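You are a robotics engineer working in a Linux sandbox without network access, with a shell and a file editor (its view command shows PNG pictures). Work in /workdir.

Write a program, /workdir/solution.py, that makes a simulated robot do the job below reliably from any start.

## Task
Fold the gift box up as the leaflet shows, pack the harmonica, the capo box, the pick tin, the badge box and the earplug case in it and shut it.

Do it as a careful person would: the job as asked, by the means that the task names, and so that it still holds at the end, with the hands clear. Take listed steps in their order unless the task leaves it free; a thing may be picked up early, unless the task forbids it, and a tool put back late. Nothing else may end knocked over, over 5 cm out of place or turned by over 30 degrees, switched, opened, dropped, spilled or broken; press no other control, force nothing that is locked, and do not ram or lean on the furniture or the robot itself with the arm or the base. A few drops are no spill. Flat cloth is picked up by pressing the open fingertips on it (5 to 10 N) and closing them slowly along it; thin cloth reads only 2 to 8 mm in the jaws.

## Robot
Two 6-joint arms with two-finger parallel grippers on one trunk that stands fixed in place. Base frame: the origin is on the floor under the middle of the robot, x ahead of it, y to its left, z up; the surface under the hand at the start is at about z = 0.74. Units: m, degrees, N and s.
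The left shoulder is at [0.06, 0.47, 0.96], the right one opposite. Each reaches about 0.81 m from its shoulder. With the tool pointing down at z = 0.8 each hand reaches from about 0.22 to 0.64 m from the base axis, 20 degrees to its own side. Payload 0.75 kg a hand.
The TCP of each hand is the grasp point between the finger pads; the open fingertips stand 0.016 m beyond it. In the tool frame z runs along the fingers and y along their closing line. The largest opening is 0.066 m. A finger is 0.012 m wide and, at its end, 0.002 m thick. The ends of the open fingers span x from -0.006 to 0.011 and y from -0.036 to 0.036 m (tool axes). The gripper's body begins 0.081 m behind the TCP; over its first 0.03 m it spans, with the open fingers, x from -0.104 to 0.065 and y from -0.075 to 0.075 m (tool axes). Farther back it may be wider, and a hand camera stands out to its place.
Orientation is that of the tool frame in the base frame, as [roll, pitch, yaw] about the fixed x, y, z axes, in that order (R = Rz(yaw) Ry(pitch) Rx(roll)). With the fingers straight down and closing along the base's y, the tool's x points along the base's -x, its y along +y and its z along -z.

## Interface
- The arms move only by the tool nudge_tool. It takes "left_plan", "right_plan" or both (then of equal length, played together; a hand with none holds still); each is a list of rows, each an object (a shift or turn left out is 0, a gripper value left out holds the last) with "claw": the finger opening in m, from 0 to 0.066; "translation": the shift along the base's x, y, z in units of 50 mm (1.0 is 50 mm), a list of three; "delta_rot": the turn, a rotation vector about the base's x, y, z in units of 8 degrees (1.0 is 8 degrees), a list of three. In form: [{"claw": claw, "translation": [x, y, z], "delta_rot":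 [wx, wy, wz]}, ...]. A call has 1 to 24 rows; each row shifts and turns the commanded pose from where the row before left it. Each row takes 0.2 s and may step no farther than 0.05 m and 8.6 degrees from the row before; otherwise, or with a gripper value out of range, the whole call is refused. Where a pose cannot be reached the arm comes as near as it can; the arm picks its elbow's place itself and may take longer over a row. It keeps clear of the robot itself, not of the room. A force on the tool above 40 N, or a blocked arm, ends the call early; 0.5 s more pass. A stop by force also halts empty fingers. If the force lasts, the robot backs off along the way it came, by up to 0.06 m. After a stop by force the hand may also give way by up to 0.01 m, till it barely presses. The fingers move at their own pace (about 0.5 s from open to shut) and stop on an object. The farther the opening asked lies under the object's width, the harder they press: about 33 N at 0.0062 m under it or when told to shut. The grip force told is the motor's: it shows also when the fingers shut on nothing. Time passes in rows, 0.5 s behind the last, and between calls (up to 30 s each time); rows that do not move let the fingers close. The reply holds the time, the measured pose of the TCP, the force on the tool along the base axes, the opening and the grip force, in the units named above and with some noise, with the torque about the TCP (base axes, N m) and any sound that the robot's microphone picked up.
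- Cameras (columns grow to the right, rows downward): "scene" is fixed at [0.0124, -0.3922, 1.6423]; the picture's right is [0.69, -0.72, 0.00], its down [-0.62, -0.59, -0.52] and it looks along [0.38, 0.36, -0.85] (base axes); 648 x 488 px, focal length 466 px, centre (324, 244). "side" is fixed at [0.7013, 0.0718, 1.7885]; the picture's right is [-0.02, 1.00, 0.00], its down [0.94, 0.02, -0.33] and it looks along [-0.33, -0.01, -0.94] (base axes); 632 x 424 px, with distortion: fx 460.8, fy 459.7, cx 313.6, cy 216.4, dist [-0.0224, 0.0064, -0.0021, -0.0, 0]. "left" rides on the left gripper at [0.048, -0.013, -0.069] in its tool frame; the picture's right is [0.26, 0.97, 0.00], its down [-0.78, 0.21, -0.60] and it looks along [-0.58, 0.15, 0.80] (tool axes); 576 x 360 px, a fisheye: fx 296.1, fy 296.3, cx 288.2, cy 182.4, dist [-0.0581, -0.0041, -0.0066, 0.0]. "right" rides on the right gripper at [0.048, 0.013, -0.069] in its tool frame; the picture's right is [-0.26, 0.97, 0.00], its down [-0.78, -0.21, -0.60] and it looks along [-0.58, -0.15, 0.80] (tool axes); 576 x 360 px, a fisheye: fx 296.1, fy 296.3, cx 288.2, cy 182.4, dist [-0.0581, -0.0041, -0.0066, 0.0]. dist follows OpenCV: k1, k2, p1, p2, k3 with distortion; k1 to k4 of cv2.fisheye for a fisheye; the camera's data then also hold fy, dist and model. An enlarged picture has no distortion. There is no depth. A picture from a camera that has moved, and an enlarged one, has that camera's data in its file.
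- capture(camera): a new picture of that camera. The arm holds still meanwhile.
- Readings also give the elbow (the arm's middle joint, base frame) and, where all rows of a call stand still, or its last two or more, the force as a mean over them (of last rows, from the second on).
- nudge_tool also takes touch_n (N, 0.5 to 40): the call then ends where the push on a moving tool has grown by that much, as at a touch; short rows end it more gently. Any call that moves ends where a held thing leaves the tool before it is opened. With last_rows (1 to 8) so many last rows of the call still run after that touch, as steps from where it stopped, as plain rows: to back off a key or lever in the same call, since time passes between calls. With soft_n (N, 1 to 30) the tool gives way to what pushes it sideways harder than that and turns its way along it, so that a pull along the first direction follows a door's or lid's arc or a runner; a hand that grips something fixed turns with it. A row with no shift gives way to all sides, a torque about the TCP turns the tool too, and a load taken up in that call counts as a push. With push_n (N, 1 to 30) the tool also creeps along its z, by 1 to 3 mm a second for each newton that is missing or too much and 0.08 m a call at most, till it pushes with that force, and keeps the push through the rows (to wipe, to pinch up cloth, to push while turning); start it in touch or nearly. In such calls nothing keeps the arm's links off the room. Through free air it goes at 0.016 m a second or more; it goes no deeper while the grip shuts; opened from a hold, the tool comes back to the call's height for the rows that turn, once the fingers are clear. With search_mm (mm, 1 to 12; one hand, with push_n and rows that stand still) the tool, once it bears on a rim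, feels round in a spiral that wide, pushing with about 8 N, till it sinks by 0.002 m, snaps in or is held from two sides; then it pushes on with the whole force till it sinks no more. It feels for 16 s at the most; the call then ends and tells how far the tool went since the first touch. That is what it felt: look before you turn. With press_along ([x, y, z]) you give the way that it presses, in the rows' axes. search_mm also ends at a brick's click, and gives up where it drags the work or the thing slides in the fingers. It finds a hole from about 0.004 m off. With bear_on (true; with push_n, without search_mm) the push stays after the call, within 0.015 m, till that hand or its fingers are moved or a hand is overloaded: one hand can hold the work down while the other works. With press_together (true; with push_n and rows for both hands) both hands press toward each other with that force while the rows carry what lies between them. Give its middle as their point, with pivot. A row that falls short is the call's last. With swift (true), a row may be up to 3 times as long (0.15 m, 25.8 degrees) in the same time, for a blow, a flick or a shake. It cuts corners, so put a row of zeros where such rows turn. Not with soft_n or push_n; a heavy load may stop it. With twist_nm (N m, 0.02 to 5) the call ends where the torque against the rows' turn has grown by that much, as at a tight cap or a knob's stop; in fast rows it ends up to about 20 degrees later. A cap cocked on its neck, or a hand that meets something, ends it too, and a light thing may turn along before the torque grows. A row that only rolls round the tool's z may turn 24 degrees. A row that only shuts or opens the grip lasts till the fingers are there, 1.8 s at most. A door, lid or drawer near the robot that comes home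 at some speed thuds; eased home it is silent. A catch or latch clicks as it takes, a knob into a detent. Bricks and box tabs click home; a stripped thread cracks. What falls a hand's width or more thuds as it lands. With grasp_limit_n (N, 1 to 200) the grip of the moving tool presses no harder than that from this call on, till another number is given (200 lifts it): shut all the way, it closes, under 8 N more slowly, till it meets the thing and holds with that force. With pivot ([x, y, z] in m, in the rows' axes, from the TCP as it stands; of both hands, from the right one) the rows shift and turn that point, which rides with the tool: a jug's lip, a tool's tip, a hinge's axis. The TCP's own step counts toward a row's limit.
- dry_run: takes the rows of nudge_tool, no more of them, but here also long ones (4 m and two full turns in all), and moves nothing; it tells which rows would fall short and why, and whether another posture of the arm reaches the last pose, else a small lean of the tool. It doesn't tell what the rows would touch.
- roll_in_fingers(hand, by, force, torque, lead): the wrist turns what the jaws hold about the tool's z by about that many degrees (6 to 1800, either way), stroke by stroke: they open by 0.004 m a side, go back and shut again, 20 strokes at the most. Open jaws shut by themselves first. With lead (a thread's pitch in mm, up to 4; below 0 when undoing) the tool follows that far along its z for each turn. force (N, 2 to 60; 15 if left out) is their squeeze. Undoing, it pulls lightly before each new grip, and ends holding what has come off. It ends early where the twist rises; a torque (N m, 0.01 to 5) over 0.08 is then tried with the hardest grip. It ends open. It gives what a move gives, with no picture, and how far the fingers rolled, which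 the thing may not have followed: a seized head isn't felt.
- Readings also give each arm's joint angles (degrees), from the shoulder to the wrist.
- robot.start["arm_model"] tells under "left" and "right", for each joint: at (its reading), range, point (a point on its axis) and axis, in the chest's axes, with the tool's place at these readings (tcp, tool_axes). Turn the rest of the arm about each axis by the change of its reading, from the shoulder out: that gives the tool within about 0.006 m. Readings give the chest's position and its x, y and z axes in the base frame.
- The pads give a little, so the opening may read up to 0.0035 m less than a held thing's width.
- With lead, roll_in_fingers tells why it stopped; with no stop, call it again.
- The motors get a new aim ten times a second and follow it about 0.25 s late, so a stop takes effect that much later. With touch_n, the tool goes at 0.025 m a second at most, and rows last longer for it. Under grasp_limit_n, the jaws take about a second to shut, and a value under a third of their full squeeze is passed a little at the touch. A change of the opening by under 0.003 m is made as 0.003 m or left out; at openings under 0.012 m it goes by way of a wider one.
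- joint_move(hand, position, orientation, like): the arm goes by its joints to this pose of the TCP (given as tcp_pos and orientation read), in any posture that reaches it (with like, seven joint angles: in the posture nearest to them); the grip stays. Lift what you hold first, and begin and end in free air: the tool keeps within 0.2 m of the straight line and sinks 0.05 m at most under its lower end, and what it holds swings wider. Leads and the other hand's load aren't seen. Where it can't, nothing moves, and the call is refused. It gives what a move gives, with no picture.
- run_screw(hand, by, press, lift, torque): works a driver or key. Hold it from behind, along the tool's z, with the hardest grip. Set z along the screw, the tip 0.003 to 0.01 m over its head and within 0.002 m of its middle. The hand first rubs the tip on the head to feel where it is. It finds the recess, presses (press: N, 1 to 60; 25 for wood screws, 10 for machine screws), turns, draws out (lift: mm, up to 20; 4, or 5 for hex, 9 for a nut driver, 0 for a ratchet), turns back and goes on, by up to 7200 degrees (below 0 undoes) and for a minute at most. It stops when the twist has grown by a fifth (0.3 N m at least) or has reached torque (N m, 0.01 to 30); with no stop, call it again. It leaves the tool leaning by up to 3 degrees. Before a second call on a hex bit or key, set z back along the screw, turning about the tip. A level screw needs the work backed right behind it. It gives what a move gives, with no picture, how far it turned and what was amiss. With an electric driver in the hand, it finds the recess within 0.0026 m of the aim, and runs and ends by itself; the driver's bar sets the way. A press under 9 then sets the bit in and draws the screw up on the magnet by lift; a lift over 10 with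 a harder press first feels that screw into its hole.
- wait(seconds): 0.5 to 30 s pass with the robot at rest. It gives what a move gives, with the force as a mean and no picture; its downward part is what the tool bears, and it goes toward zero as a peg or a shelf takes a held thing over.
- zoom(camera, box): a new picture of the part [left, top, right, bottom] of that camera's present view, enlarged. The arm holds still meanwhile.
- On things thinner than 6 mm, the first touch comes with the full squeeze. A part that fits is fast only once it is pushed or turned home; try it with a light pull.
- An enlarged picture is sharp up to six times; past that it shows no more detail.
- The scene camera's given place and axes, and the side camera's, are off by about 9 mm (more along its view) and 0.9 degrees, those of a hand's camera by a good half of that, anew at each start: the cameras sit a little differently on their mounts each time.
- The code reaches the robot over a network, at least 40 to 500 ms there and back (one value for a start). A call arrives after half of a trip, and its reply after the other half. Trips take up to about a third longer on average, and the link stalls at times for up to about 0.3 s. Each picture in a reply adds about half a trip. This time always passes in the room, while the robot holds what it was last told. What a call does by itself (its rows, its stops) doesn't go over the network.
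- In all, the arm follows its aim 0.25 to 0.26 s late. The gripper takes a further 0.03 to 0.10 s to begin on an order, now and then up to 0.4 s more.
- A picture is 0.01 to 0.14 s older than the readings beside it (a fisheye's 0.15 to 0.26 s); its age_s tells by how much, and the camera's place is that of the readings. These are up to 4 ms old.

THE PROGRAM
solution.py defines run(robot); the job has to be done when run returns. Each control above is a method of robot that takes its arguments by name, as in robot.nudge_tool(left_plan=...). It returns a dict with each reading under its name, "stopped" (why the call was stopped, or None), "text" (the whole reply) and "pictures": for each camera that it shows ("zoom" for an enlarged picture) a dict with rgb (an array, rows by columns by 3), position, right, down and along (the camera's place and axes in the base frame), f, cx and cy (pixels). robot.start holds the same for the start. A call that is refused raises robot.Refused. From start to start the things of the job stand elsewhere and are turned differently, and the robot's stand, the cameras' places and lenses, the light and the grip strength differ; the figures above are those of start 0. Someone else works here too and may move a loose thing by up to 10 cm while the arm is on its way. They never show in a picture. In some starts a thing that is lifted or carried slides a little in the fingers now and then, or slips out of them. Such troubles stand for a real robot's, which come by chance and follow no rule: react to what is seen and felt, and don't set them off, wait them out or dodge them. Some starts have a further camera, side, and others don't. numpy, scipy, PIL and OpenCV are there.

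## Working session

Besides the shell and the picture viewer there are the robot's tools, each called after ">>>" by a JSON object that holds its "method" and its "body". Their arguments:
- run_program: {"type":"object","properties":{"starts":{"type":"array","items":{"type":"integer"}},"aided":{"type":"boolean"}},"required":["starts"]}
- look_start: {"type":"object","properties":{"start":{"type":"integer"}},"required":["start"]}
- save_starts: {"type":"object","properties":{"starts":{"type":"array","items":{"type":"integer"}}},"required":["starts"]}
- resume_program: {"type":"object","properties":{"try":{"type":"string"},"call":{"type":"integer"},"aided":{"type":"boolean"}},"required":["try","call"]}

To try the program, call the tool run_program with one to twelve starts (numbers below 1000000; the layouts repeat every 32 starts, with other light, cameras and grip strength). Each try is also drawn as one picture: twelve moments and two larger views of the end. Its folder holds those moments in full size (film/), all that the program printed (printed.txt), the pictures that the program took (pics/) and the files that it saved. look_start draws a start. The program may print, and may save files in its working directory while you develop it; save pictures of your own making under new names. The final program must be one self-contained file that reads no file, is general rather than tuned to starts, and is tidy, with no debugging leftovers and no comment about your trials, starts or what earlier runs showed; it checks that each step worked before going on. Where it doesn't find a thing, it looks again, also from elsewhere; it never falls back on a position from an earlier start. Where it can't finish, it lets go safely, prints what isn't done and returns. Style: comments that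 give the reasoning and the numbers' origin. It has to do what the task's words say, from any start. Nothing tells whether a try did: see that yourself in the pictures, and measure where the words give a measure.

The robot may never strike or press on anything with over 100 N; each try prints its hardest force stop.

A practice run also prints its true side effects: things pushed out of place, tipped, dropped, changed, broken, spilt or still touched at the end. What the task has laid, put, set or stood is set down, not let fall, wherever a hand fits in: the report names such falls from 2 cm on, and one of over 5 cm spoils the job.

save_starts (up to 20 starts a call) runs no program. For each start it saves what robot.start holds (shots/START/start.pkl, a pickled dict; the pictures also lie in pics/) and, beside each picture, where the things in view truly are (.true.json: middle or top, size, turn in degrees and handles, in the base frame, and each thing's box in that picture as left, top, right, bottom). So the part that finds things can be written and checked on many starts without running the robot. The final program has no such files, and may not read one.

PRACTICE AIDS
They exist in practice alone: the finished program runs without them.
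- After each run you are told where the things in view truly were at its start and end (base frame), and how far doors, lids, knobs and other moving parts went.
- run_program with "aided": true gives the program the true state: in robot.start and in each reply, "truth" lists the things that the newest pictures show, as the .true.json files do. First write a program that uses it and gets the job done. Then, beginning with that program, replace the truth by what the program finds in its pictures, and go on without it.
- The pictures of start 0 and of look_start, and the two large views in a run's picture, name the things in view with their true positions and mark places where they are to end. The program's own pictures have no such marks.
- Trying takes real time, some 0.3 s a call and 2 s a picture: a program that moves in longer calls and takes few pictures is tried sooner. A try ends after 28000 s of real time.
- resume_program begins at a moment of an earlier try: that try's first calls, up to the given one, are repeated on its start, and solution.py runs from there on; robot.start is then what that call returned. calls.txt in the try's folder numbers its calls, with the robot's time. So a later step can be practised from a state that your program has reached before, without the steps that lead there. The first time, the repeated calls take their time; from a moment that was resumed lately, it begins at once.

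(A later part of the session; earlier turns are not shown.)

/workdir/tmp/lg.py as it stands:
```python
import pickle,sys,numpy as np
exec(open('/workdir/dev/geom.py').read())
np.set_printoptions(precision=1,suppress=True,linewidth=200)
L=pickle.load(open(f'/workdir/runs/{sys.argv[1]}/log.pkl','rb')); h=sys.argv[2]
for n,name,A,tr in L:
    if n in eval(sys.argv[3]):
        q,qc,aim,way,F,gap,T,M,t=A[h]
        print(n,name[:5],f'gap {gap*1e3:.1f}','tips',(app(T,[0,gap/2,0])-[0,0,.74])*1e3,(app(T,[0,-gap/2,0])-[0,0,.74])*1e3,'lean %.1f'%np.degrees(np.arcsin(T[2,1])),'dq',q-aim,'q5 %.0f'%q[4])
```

>>> {"method": "run_program", "body": {"starts": [0,1], "aided": true}}

```text
start 0: the program ran to its end; ended at 1508 s after 701 calls; force stops 0; side effects: gift box is still touched; picture: runs/066_start0/film.png
truly, at the start (base frame, m): gift box middle [0.485, -0.011, 0.741], turned -7.0 degrees; harmonica middle [0.46, -0.323, 0.75], turned -115.0 degrees; gift box inside top [0.485, -0.009, 0.743], turned -7.0 degrees; capo box middle [0.684, -0.29, 0.75], turned 118.0 degrees; pick tin middle [0.339, -0.344, 0.749], turned 112.0 degrees; badge box middle [0.353, 0.388, 0.749], turned -152.0 degrees; earplug case middle [0.531, 0.378, 0.75], turned -108.0 degrees; gift box left back ear middle [0.375, 0.106, 0.741], turned to 0.0 degrees (shut 90.0, open 0.0); gift box inner wall middle [0.465, -0.173, 0.741], turned to -0.0 degrees (shut 90.0, open 0.0); gift box wall top middle [0.469, -0.143, 0.741], turned to -0.0 degrees (shut 90.0, open 0.0); gift box left side middle [0.363, 0.004, 0.741], turned to 0.0 degrees (shut 90.0, open 0.0); gift box left front ear middle [0.351, -0.098, 0.741], turned to -0.0 degrees (shut 90.0, open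 0.0); gift box left lid wing middle [0.399, 0.205, 0.741], turned to 0.0 degrees (shut 90.0, open 0.0); gift box front wall middle [0.473, -0.114, 0.741], turned to -0.0 degrees (shut 90.0, open 0.0); gift box back wall middle [0.498, 0.091, 0.741], turned to -0.0 degrees (shut 90.0, open 0.0); gift box lid middle [0.51, 0.189, 0.741], turned to 0.0 degrees (shut 90.0, open 0.0)
truly, at the end (base frame, m): gift box middle [0.376, -0.006, 0.741], turned 0.0 degrees; harmonica middle [0.557, -0.364, 0.75], turned 176.0 degrees; gift box inside top [0.376, -0.005, 0.743], turned 0.0 degrees; capo box middle [0.684, -0.29, 0.75], turned 118.0 degrees; pick tin middle [0.372, -0.444, 0.749], turned 180.0 degrees; badge box middle [0.353, 0.388, 0.749], turned -152.0 degrees; earplug case middle [0.531, 0.378, 0.75], turned -108.0 degrees; gift box inner wall middle [0.376, -0.076, 0.769], turned to 93.0 degrees (shut 90.0, open 0.0); gift box front wall middle [0.376, -0.083, 0.768], turned to 89.5 degrees (shut 90.0, open 0.0); gift box wall top middle [0.376, -0.08, 0.795], turned to 86.2 degrees (shut 90.0, open 0.0); gift box right front ear middle [0.444, -0.08, 0.768], turned to 89.6 degrees (shut 90.0, open 0.0); gift box left front ear middle [0.309, -0.08, 0.768], turned to 89.6 degrees (shut 90.0, open 0.0); gift box right side middle [0.473, -0.007, 0.768], turned to 89.1 degrees (shut 90.0, open 0.0); gift box left side middle [0.28, -0.006, 0.768], turned to 89.3 degrees (shut 90.0, open 0.0); gift box left back ear middle [0.309, 0.07, 0.768], turned to 84.7 degrees (shut 90.0, open 0.0); gift box left lid wing middle [0.285, 0.192, 0.787], turned to 89.6 degrees (shut 90.0, open 0.0)
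truly, parts that move: gift box left back ear turns from 90 (shut) to 0 (open) degrees: 0 at the start, -68.7 to 141.9 on the way, 84.7 at the end; gift box inner wall turns from 90 (shut) to 0 (open) degrees: -0 at the start, -0.1 to 127.2 on the way, 93 at the end; gift box wall top turns from 90 (shut) to 0 (open) degrees: -0 at the start, -0 to 89.7 on the way, 86.2 at the end; gift box left side turns from 90 (shut) to 0 (open) degrees: 0 at the start, 0 to 159.3 on the way, 89.3 at the end; gift box left front ear turns from 90 (shut) to 0 (open) degrees: -0 at the start, -68.4 to 143.4 on the way, 89.6 at the end; gift box left lid wing turns from 90 (shut) to 0 (open) degrees: 0 at the start, 0 to 157.5 on the way, 89.6 at the end; gift box front wall turns from 90 (shut) to 0 (open) degrees: -0 at the start, -0.1 to 90.5 on the way, 89.5 at the end; gift box back wall turns from 90 (shut) to 0 (open) degrees: -0 at the start, -0 to 1.4 on the way, -0 at the end
[0@0] [1@60] [2@106] raise the inner: not done yet
raise the inner: not done yet
[3@332] [4@357] 391 !! ['heard: click, click']
[5@397] [6@430] raise the far wing: not done yet
raise the far wing: not done yet
raise the flap: not done yet
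[7@671] 696 !! ['left hand out of reach, approached as far as the arm can: row 11 (row 11: the arm would meet the other arm; short by 0.004 m and 2.0 degrees)']
raise the back wall: a pose is out of reach
699 !! ['left hand out of reach, approached as far as the arm can: row 1 (row 1: the arm would meet the other arm; short by 0.025 m and 2.0 degrees)']
700 !! ['left hand out of reach, approached as far as the arm can: row 1 (row 1: the arm would meet the other arm; short by 0.01 m and 0.0 degrees)']
701 !! ['left hand out of reach, approached as far as the arm can: row 1 (row 1: the arm would meet the other arm; short by 0.016 m and 0.0 degrees)']
TROUBLE raise the back wall 701 a pose is out of reach

start 1: the program ran to its end; ended at 332 s after 187 calls; force stops 0; side effects: none; picture: runs/066_start1/film.png
truly, at the start (base frame, m): gift box middle [0.45, -0.063, 0.741], turned 24.0 degrees; harmonica middle [0.62, -0.464, 0.75], turned 49.0 degrees; gift box inside top [0.449, -0.061, 0.743], turned 24.0 degrees; capo box middle [0.476, -0.323, 0.75], turned -115.0 degrees; pick tin middle [0.358, -0.316, 0.749], turned -62.0 degrees; badge box middle [0.475, 0.312, 0.749], turned 176.0 degrees; earplug case middle [0.435, 0.468, 0.75], turned 111.0 degrees; gift box left front ear middle [0.379, -0.206, 0.741], turned to -0.0 degrees (shut 90.0, open 0.0); gift box left side middle [0.337, -0.113, 0.741], turned to 0.0 degrees (shut 90.0, open 0.0); gift box front wall middle [0.491, -0.157, 0.741], turned to -0.0 degrees (shut 90.0, open 0.0); gift box wall top middle [0.504, -0.185, 0.741], turned to -0.0 degrees (shut 90.0, open 0.0); gift box inner wall middle [0.515, -0.212, 0.741], turned to -0.0 degrees (shut 90.0, open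 0.0); gift box left back ear middle [0.296, -0.019, 0.741], turned to 0.0 degrees (shut 90.0, open 0.0); gift box left lid wing middle [0.264, 0.079, 0.741], turned to 0.0 degrees (shut 90.0, open 0.0); gift box lid middle [0.368, 0.121, 0.741], turned to -0.0 degrees (shut 90.0, open 0.0); gift box back wall middle [0.408, 0.032, 0.741], turned to -0.0 degrees (shut 90.0, open 0.0)
truly, at the end (base frame, m): gift box middle [0.438, -0.061, 0.742], turned 10.0 degrees; harmonica middle [0.62, -0.464, 0.75], turned 49.0 degrees; gift box inside top [0.438, -0.059, 0.743], turned 10.0 degrees; capo box middle [0.541, -0.395, 0.75], turned 180.0 degrees; pick tin middle [0.36, -0.437, 0.749], turned 1.0 degrees; badge box middle [0.455, 0.362, 0.749], turned -179.0 degrees; earplug case middle [0.435, 0.468, 0.75], turned 111.0 degrees; gift box front wall middle [0.456, -0.163, 0.742], turned to 0.0 degrees (shut 90.0, open 0.0); gift box wall top middle [0.462, -0.192, 0.742], turned to -0.0 degrees (shut 90.0, open 0.0); gift box inner wall middle [0.467, -0.221, 0.742], turned to -0.0 degrees (shut 90.0, open 0.0); gift box left front ear middle [0.335, -0.183, 0.742], turned to 0.0 degrees (shut 90.0, open 0.0); gift box right front ear middle [0.577, -0.14, 0.742], turned to 0.0 degrees (shut 90.0, open 0.0); gift box left side middle [0.317, -0.083, 0.742], turned to 0.0 degrees (shut 90.0, open 0.0); gift box right side middle [0.559, -0.039, 0.742], turned to 0.0 degrees (shut 90.0, open 0.0); gift box back wall middle [0.42, 0.041, 0.742], turned to -0.0 degrees (shut 90.0, open 0.0); gift box left back ear middle [0.299, 0.018, 0.742], turned to 0.0 degrees (shut 90.0, open 0.0)
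truly, parts that move: gift box left front ear turns from 90 (shut) to 0 (open) degrees: -0 at the start, -0 to -0 on the way, 0 at the end; gift box left side turns from 90 (shut) to 0 (open) degrees: 0 at the start, 0 to 0 on the way, 0 at the end; gift box front wall turns from 90 (shut) to 0 (open) degrees: -0 at the start, -0 to -0 on the way, 0 at the end; gift box wall top turns from 90 (shut) to 0 (open) degrees: -0 at the start, -0 to -0 on the way, -0 at the end; gift box inner wall turns from 90 (shut) to 0 (open) degrees: -0 at the start, -0 to -0 on the way, -0 at the end; gift box left back ear turns from 90 (shut) to 0 (open) degrees: 0 at the start, 0 to 0 on the way, 0 at the end; gift box left lid wing turns from 90 (shut) to 0 (open) degrees: 0 at the start, 0 to 0.1 on the way, 0.1 at the end; gift box lid turns from 90 (shut) to 0 (open) degrees: -0 at the start, -0 to -0 on the way, -0 at the end
[0@0] [1@56] [2@118] slide the box: not done yet
slide the box: not done yet
slide the box: not done yet
slide the box: not done yet
TROUBLE raise the sides 187 could not slide the box
```

```bash
cd /workdir; sed -i 's#glob.glob(f./workdir/runs/{int(sys.argv\[1\]):03d}_\*.)\[0\]#glob.glob("/workdir/runs/%03d_start%s"%(int(sys.argv[1].split(":")[0]),(sys.argv[1].split(":")+["*"])[1]))[0]#' lg.py; python3 lg.py 66:1 117 153 | grep -v "wait\|go/claw" | cut -c1-170; python3 lg.py 66:1 153 190 f | cut -c1-150
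```

```text
/workdir/runs/066_start1 1 187
118 make_room  fit 1.00 moved [ 0.1 -1. ] off [ 3.3 -4.1] -0.5 
120 hold/go l[17 181 12] e[-2 0 0] g0  
121 drag/hold l[19 179 4] e[1 -1 2] g0  
122 hold/push l[19 179 4] e[1 -1 2] g0  
124 hold/go r[1 -3 16] e[0 2 4] g0  
125 drag/hold r[1 -4 5] e[0 1 3] g0  
126 hold/push r[1 -4 5] e[0 1 3] g0  
127 slide/drag l[19 179 4] e[1 -1 2] g0 r[1 -4 5] e[0 1 3] g0  
128 slide/drag l[81 173 4] e[4 4 2] g0 r[-13 4 5] e[4 -3 3] g0  <gift 439 -60 741 19 0> 
129 slide/drag l[82 173 4] e[5 4 2] g0 r[-14 5 5] e[2 -3 3] g0  
130 seen_there/rise l[24 181 26] e[5 1 4] g0  
131 seen_there/rise r[-2 -9 15] e[-2 -4 -7] g0  
132 seen_there/park l[-169 462 239] e[-3 2 -1] g0  
134 seen_there/go r[-1 -131 127] e[-1 -1 -3] g66  
136 slide/seen_there  fit 0.99 moved [ 4.4 -3.9] off [ 3.4 -2.9] -0.3 
137 hold/go l[15 183 10] e[-3 2 -2] g0  
138 drag/hold l[17 180 4] e[-1 0 2] g0  
139 hold/push l[18 179 4] e[1 -1 2] g0  
141 hold/go r[2 -4 15] e[1 1 3] g0  
142 drag/hold r[1 -5 4] e[1 1 2] g0  
143 hold/push r[1 -5 4] e[1 1 2] g0  
144 slide/drag l[18 178 4] e[1 -1 2] g0 r[1 -5 4] e[1 1 2] g0  
145 slide/drag l[74 170 4] e[3 1 2] g0 r[0 -4 4] e[6 -3 2] g0  <gift 439 -61 741 16 0> 
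146 slide/drag l[75 170 4] e[3 1 2] g0 r[-0 -4 4] e[6 -3 2] g0  
147 seen_there/rise l[19 182 21] e[2 2 -1] g0  
148 seen_there/rise r[0 -7 19] e[0 -2 -3] g0  
149 seen_there/park l[-168 460 239] e[-2 -0 -2] g0  
151 seen_there/go r[-1 -130 128] e[-1 0 -2] g66  
153 slide/seen_there  fit 1.00 moved [ 4.  -5.2] off [ 3.  -3.2] -0.5 
/workdir/runs/066_start1 1 187
153 slide/seen_there fit 1.00 moved [ 4 -5.2] off [ 3 -3.2] -0.5 
170 slide/seen_there fit 1.00 moved [ 3.9 -5.9] off [ 3.9 -3.9] -0.2 
187 slide/seen_there fit 1.00 moved [ 6.1 -4.5] off [ 4.1 -3.5] -0.3 
```

```bash
cd /workdir; python3 lg.py 66:0 | grep -v land | cut -c1-150; python3 lg.py 66:0 686 701 | cut -c1-170
```

```text
/workdir/runs/066_start0 1 701
48 survey/view_of  | harmonica 0.75 [ 465.3 -319 ] off [5.3 4 ] -1 | badge box 0.31 [ 466 -320.7] off [ 113 -708.7] 43 | earplug case 0.26 | pick tin 
52 survey/view_of  | badge box 0.00 | earplug case 0.90 [534.5 379.3] off [3.5 1.3] -66 | pick tin 0.28 
56 survey/view_of  | badge box 0.27 | pick tin 0.90 [ 344 -341.5] off [5 2.5] 3
60 survey/view_of  | badge box 0.90 [355.3 387.5] off [ 2.3 -0.5] 1
64 seek/view_of  | harmonica 0.88 [ 465.8 -321.5] off [5.8 1.5] 1
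81 seek/view_of  | harmonica 0.89 [ 565.3 -360.7] off [8.3 3.3] 0
84 seek/view_of  | pick tin 0.92 [ 344.5 -342 ] off [5.5 2 ] 0
103 seek/view_of  | pick tin 0.92 [ 377 -441.2] off [5 2.8] 0
106 make_room fit 1.00 moved [-0.3 0.3] off [6.8 2 ] 0.4 
124 slide/seen_there fit 1.00 moved [5.4 5.3] off [5.4 2.3] 0.6 
158 raise_sides/crease fit 1.00 moved [ 1.4 -2.5] off [6.4 2 ] 0.6 near side:68(67)
175 slide/seen_there fit 0.99 moved [ 6.7 -2.9] off [5.7 1.1] 0.0 near side:70(67)
204 raise_sides/crease fit 1.00 moved [-2.5 2 ] off [5.9 1 ] 0.3 far side:57(57) near side:70(66)
226 raise_sides/crease fit 0.96 moved [-0.7 4.8] off [ 5.5 -0.3] 0.1 inner:15(16) near side:70(66) far side:58(57)
243 raise_sides/crease fit 0.98 moved [-1.5 4.3] off [5.9 0.9] 0.7 inner:24(24) near side:70(66) far side:57(57)
260 raise_sides/crease fit 0.99 moved [-1.8 5.6] off [5.8 1.6] 0.2 inner:34(33) near side:69(66) far side:56(57)
277 slide/seen_there fit 1.00 moved [-1.9 6.4] off [6.1 0.4] 0.5 near side:70(66) far side:57(57)
302 overbend/stands fit 0.98 moved [ 1.8 -0.6] off [5.9 0.8] 0.6 near side:94(95) near front ear:-35(-38) near back ear:-40(-38)
332 overbend/stands fit 0.95 moved [-0 -0.1] off [5.9 0.7] 0.6 far side:95(96) far front ear:-42(-40) far back ear:-39(-40)
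345 fold_front_ears/front_ear fit 0.95 moved [-0.6 -1.2] off [6.3 1.4] 0.0 near front ear:76(82) inner:34(33)
357 fold_front_ears/front_ear fit 0.89 moved [ 0.3 -1 ] off [6.5 0.4] -0.2 far front ear:83(82) inner:34(33)
364 roll_front_wall fit 0.86 moved [-1.9 2.4] off [7.7 0.9] -0.1 inner:34(33)
391 press_home/claw  heard: click, click
404 fold_back_ears fit 0.89 moved [-1.1 0.9] off [7.6 0.7] 0.2 near back ear:-33(-36) far back ear:-40(-40)
414 fold_back_ears/back_ear fit 0.92 moved [-0.4 -0.2] off [7.2 0.6] 0.2 near back ear:87(85)
426 fold_back_ears/back_ear fit 0.92 moved [0.8 0.3] off [8 0.8] 0.1 far back ear:90(90)
448 slide/seen_there fit 0.96 moved [-2.7 0.5] off [7.3 1.5] 0.6 
484 fold_wings_and_flap/crease fit 0.96 moved [ 4 -2.7] off [7.8 0.2] -0.1 near wing:63(62)
501 slide/seen_there fit 0.90 moved [ 8.1 -0.9] off [8.1 1.1] -0.0 near wing:67(62)
517 fold_wings_and_flap/crease fit 0.94 moved [ 4.4 -2.3] off [7.6 0.4] 0.7 far wing:-0(0) near wing:67(62)
533 fold_wings_and_flap/crease fit 0.93 moved [ 4.9 -2.2] off [7.9 0.1] 0.2 far wing:-0(0) near wing:63(62)
570 fold_wings_and_flap/crease fit 0.96 moved [-4.3 -0.1] off [6.9 1.5] -0.1 far wing:58(58) near wing:68(62)
587 fold_wings_and_flap/crease fit 0.95 moved [-1.2 5.9] off [6.9 1.4] 0.2 flap:5(4) near wing:67(62) far wing:58(58)
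617 fold_wings_and_flap/crease fit 0.95 moved [-1 -3.3] off [7.3 0.4] 0.7 flap:67(65) near wing:67(62) far wing:57(58)
634 slide/seen_there fit 0.91 moved [7.2 0.5] off [7.2 0.5] 0.1 near wing:67(62) far wing:57(58) flap:67(65)
649 overbend/stands fit 0.88 moved [2.5 3.9] off [7.7 0.4] 1.1 near wing:98(94)
661 overbend/stands fit 0.88 moved [-0.1 0.4] off [7.6 0.8] 0.1 far wing:98(99)
671 overbend/stands fit 0.88 moved [ 0.1 -0.1] off [7.7 0.7] 0.1 flap:79(77)
689 slide/seen_there fit 0.88 moved [ 3.4 -6.4] off [7.4 0.6] 0.4 
696 raise_back_wall/lift_lid  left hand out of reach, approached as far as the arm can: row 11 (row 11: the arm would meet the other arm; short by 0.0
699 raise_back_wall/back_off  left hand out of reach, approached as far as the arm can: row 1 (row 1: the arm would meet the other arm; short by 0.025
700 back_off/rise  left hand out of reach, approached as far as the arm can: row 1 (row 1: the arm would meet the other arm; short by 0.01 m and 0.0 d
701 raised/park  left hand out of reach, approached as far as the arm can: row 1 (row 1: the arm would meet the other arm; short by 0.016 m and 0.0 de
/workdir/runs/066_start0 1 701
686 go/claw l[-1 181 22] e[1 1 -0] g66 near back ear:84 near side:89 near wing:94 flap:77 far wing:99 far back ear:89 far side:89 <gift 376 -7 742 0 0> 
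687 seen_there/go l[-0 180 129] e[-0 -0 -1] g66  
688 seen_there/wait  
689 slide/seen_there  fit 0.88 moved [ 3.4 -6.4] off [7.4 0.6] 0.4 
690 hold/go r[0 -21 14] e[0 -1 2] g0 inner:93 top:86 near front ear:90 front:90 far front ear:90 
691 raise_back_wall/hold r[1 -21 5] e[1 -1 3] g0  
692 hold/push r[1 -21 6] e[1 -1 4] g0  
693 go/claw l[-2 185 133] e[-0 -1 3] g30  
694 lift_lid/go l[-89 189 23] e[3 -3 -1] g30  
695 lift_lid/claw l[-91 189 21] e[1 -3 -3] g2 near wing:90 
696 raise_back_wall/lift_lid l[-92 130 101] e[0 3 -7] g2   left hand out of reach, approached as far as the arm can: row 11 (row 11: the arm would meet the other arm; sho
697 back_off/push l[-91 130 102] e[0 -0 0] g2  
698 back_off/claw l[-91 130 103] e[0 -0 1] g24  
699 raise_back_wall/back_off l[-91 130 103] e[-0 7 -27] g24   left hand out of reach, approached as far as the arm can: row 1 (row 1: the arm would meet the other arm; sh
700 back_off/rise l[-92 129 103] e[-0 -0 -50] g24   left hand out of reach, approached as far as the arm can: row 1 (row 1: the arm would meet the other arm; short by 0.0
701 raised/park l[-92 129 103] e[21 -278 -135] g24   left hand out of reach, approached as far as the arm can: row 1 (row 1: the arm would meet the other arm; short by 0.
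```

```bash
cd /workdir && ls && wc -l src/* && cat mk.sh && cat dev/hook.py
```

```text
dev
lg.py
mk.sh
mockall.sh
mont.py
pics
runs
shots
solution.py
src
start0
t.sh
tmp
  254 src/a_geometry.py
  242 src/b_motion.py
  312 src/c_blank.py
   90 src/d_things.py
  219 src/e_bench.py
  373 src/f_folds.py
  176 src/g_carry.py
  180 src/h_job.py
 1846 total
#!/bin/bash
# mk.sh final | mk.sh [python line appended after the hook]
cd /workdir
python3 - "$@" <<'PY'
import sys,glob
s='\n\n\n'.join(open(f).read().strip('\n') for f in sorted(glob.glob('src/*.py')))+'\n'
if sys.argv[1:]!=['final']: s+=open('dev/hook.py').read()+'\n'.join(sys.argv[1:])+'\n'
open('solution.py','w').write(s)
PY


# ================================================================================================ development hook
import pickle, io, sys, traceback
np.set_printoptions(precision=1, suppress=True, linewidth=200)
RESUME = None
QUIET = False


class Spy:
    def __init__(s, robot):
        s.robot, s.start, s.Refused, s.n, s.truth, s.log, s.said = robot, robot.start, robot.Refused, 0, {}, [], {}
        s.note(robot.start)

    def note(s, r):
        for t in r.get('truth', []):
            s.truth[t['name']] = dict(t, n=s.n)

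    def __getattr__(s, name):
        def call(**kw):
            r = getattr(s.robot, name)(**kw)
            s.n += 1
            s.note(r)
            odd = [l[:330 if 'reach' in l else 60] for l in r['text'].split('\n') if l and not l.startswith(('left_', 'right_', 'time', 'chest', 'taken', 'left joints', 'right joints')) and 'times; it has' not in l and 'stops so far' not in l]
            if odd:
                print(s.n, '!!', odd)
            f, stack = sys._getframe(1), []
            while f:
                if f.f_code.co_name not in ('call', 'play', 'move', 'wrapped', '<lambda>', 'attempt'):
                    stack.append(f'{f.f_code.co_name}:{f.f_lineno}')
                if f.f_code.co_name == 'run': break
                f = f.f_back
            s.log.append(dict(n=s.n, name=name, stack=stack[:-1], time=r.get('time'), text=odd, truth=r.get('truth'), F={h: r.get(h + '_contact_force') for h in SIDE}))
            return r
        return call


def dump(job):
    class P(pickle.Pickler):
        def persistent_id(s, o):
            if o is job.robot: return 'robot'
            if isinstance(o, type) and globals().get(o.__name__) is o and o.__name__ in ('Job', 'Arm', 'Box', 'Thing'): return o.__name__
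    f = io.BytesIO(); P(f).dump((job, job.robot.n, job.robot.truth)); import zlib; return zlib.compress(f.getvalue(), 1)


def load(data, spy):
    import zlib
    class U(pickle.Unpickler):
        def persistent_load(s, o): return spy if o == 'robot' else globals()[o]
    job, spy.n, spy.truth = U(io.BytesIO(zlib.decompress(data))).load()
    return job


def true_angles(spy, fresh=True):
    swap = {'left': 'near', 'right': 'far'}
    if abs(spy.truth.get('gift box', {}).get('yaw', 0)) > 90: swap = {'left': 'far', 'right': 'near'}
    out = {}
    for n, t in spy.truth.items():
        if 'now' in t and (t['n'] == spy.n or not fresh):
            w = [swap.get(x, x) for x in n[9:].split() if x != 'wall']
            out[' '.join(x for x in w if x != 'lid' or len(w) == 1)] = t['now']
    return out


def spy_on():
    call0, fit0, find0 = Rig.call, fit_box, find_thing

    def call(self, name, **kw):
        try:
            return call0(self, name, **kw)
        finally:
            L = self.robot.log
            if L and 'arms' not in L[-1] and getattr(self, 'box', None):
                L[-1]['arms'] = {h: dict(at=self.local(a.now()[:3, 3]), err=(a.now() - a.goal())[:3, 3] * 1e3, gap=a.gap, force=a.force, q=a.q, T=a.now(), cam=forward(h, a.q + a.zero) @ a.camera) for h, a in self.arms.items()}
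                L[-1]['box'] = (self.box.T, dict(self.box.angle)); L[-1]['hands'] = [k[:-5] for k in kw if k.endswith('_plan')]; L[-1]['angles'] = true_angles(self.robot)
    Rig.call = call

    def fit(box, picture, names, anchor):
        b, share = fit0(box, picture, names, anchor); t = SPY.truth.get('gift box'); A = true_angles(SPY, False)
        off = '' if not t else f"off {(b.T[:2, 3] - t['centre'][:2]) * 1e3} {(heading(b.T[:, 1]) - 90 - t['yaw'] + 180) % 360 - 180:.1f}"
        SPY.log[-1]['fit'] = f"fit {share:.2f} moved {(b.T - box.T)[:2, 3] * 1e3} {off} " + ' '.join(f"{n}:{b.angle[n]:.0f}" + (f'({A[n]:.0f})' if n in A else '') for n in names)
        if share <= 0.6: print(SPY.n, SPY.log[-1]['fit'])
        return b, share

    def find(picture, name, *a, **k):
        thing, q = find0(picture, name, *a, **k); t = SPY.truth.get(name)
        off = '' if not t else f"off {(thing.xy - t['centre'][:2]) * 1e3} {(thing.yaw - t['yaw'] + 90) % 180 - 90:.0f}"
        SPY.log[-1]['fit'] = SPY.log[-1].get('fit', '') + f" | {name} {q:.2f} " + (f"{thing.xy * 1e3} {off}" if q > 0.3 else '')
        return thing, q
    globals().update(fit_box=fit, find_thing=find)


def run(robot):
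    global SPY
    SPY = spy = Spy(robot); spy_on(); states = {}
    if RESUME:
        saved = pickle.load(open(f'/workdir/runs/{RESUME[0]}/states.pkl', 'rb')); first = RESUME[1]
        job = load(saved[first][1], spy)
        if type(robot).__name__ == 'Mock': robot.adopt(job)
    else:
        job, first = Job(spy), 0
    if type(robot).__name__ == 'Mock': robot.job = job
    try:
        for i, (what, step) in enumerate(job.steps()):
            if first <= i < (RESUME[2] if RESUME and len(RESUME) > 2 else globals().get('LAST', 99)):
                states[i] = (spy.n, dump(job)); QUIET or print(f'[{i}@{spy.n}]', end=' ')
                step()
        states[i + 1] = (spy.n, dump(job))
        print('DONE', spy.n)
    except Trouble as e:
        print('TROUBLE', what, spy.n, e)
    except Exception:
        print(traceback.format_exc()[-900:])
    finally:
        pickle.dump(states, open('states.pkl', 'wb')); pickle.dump(spy.log, open('log.pkl', 'wb'))
```

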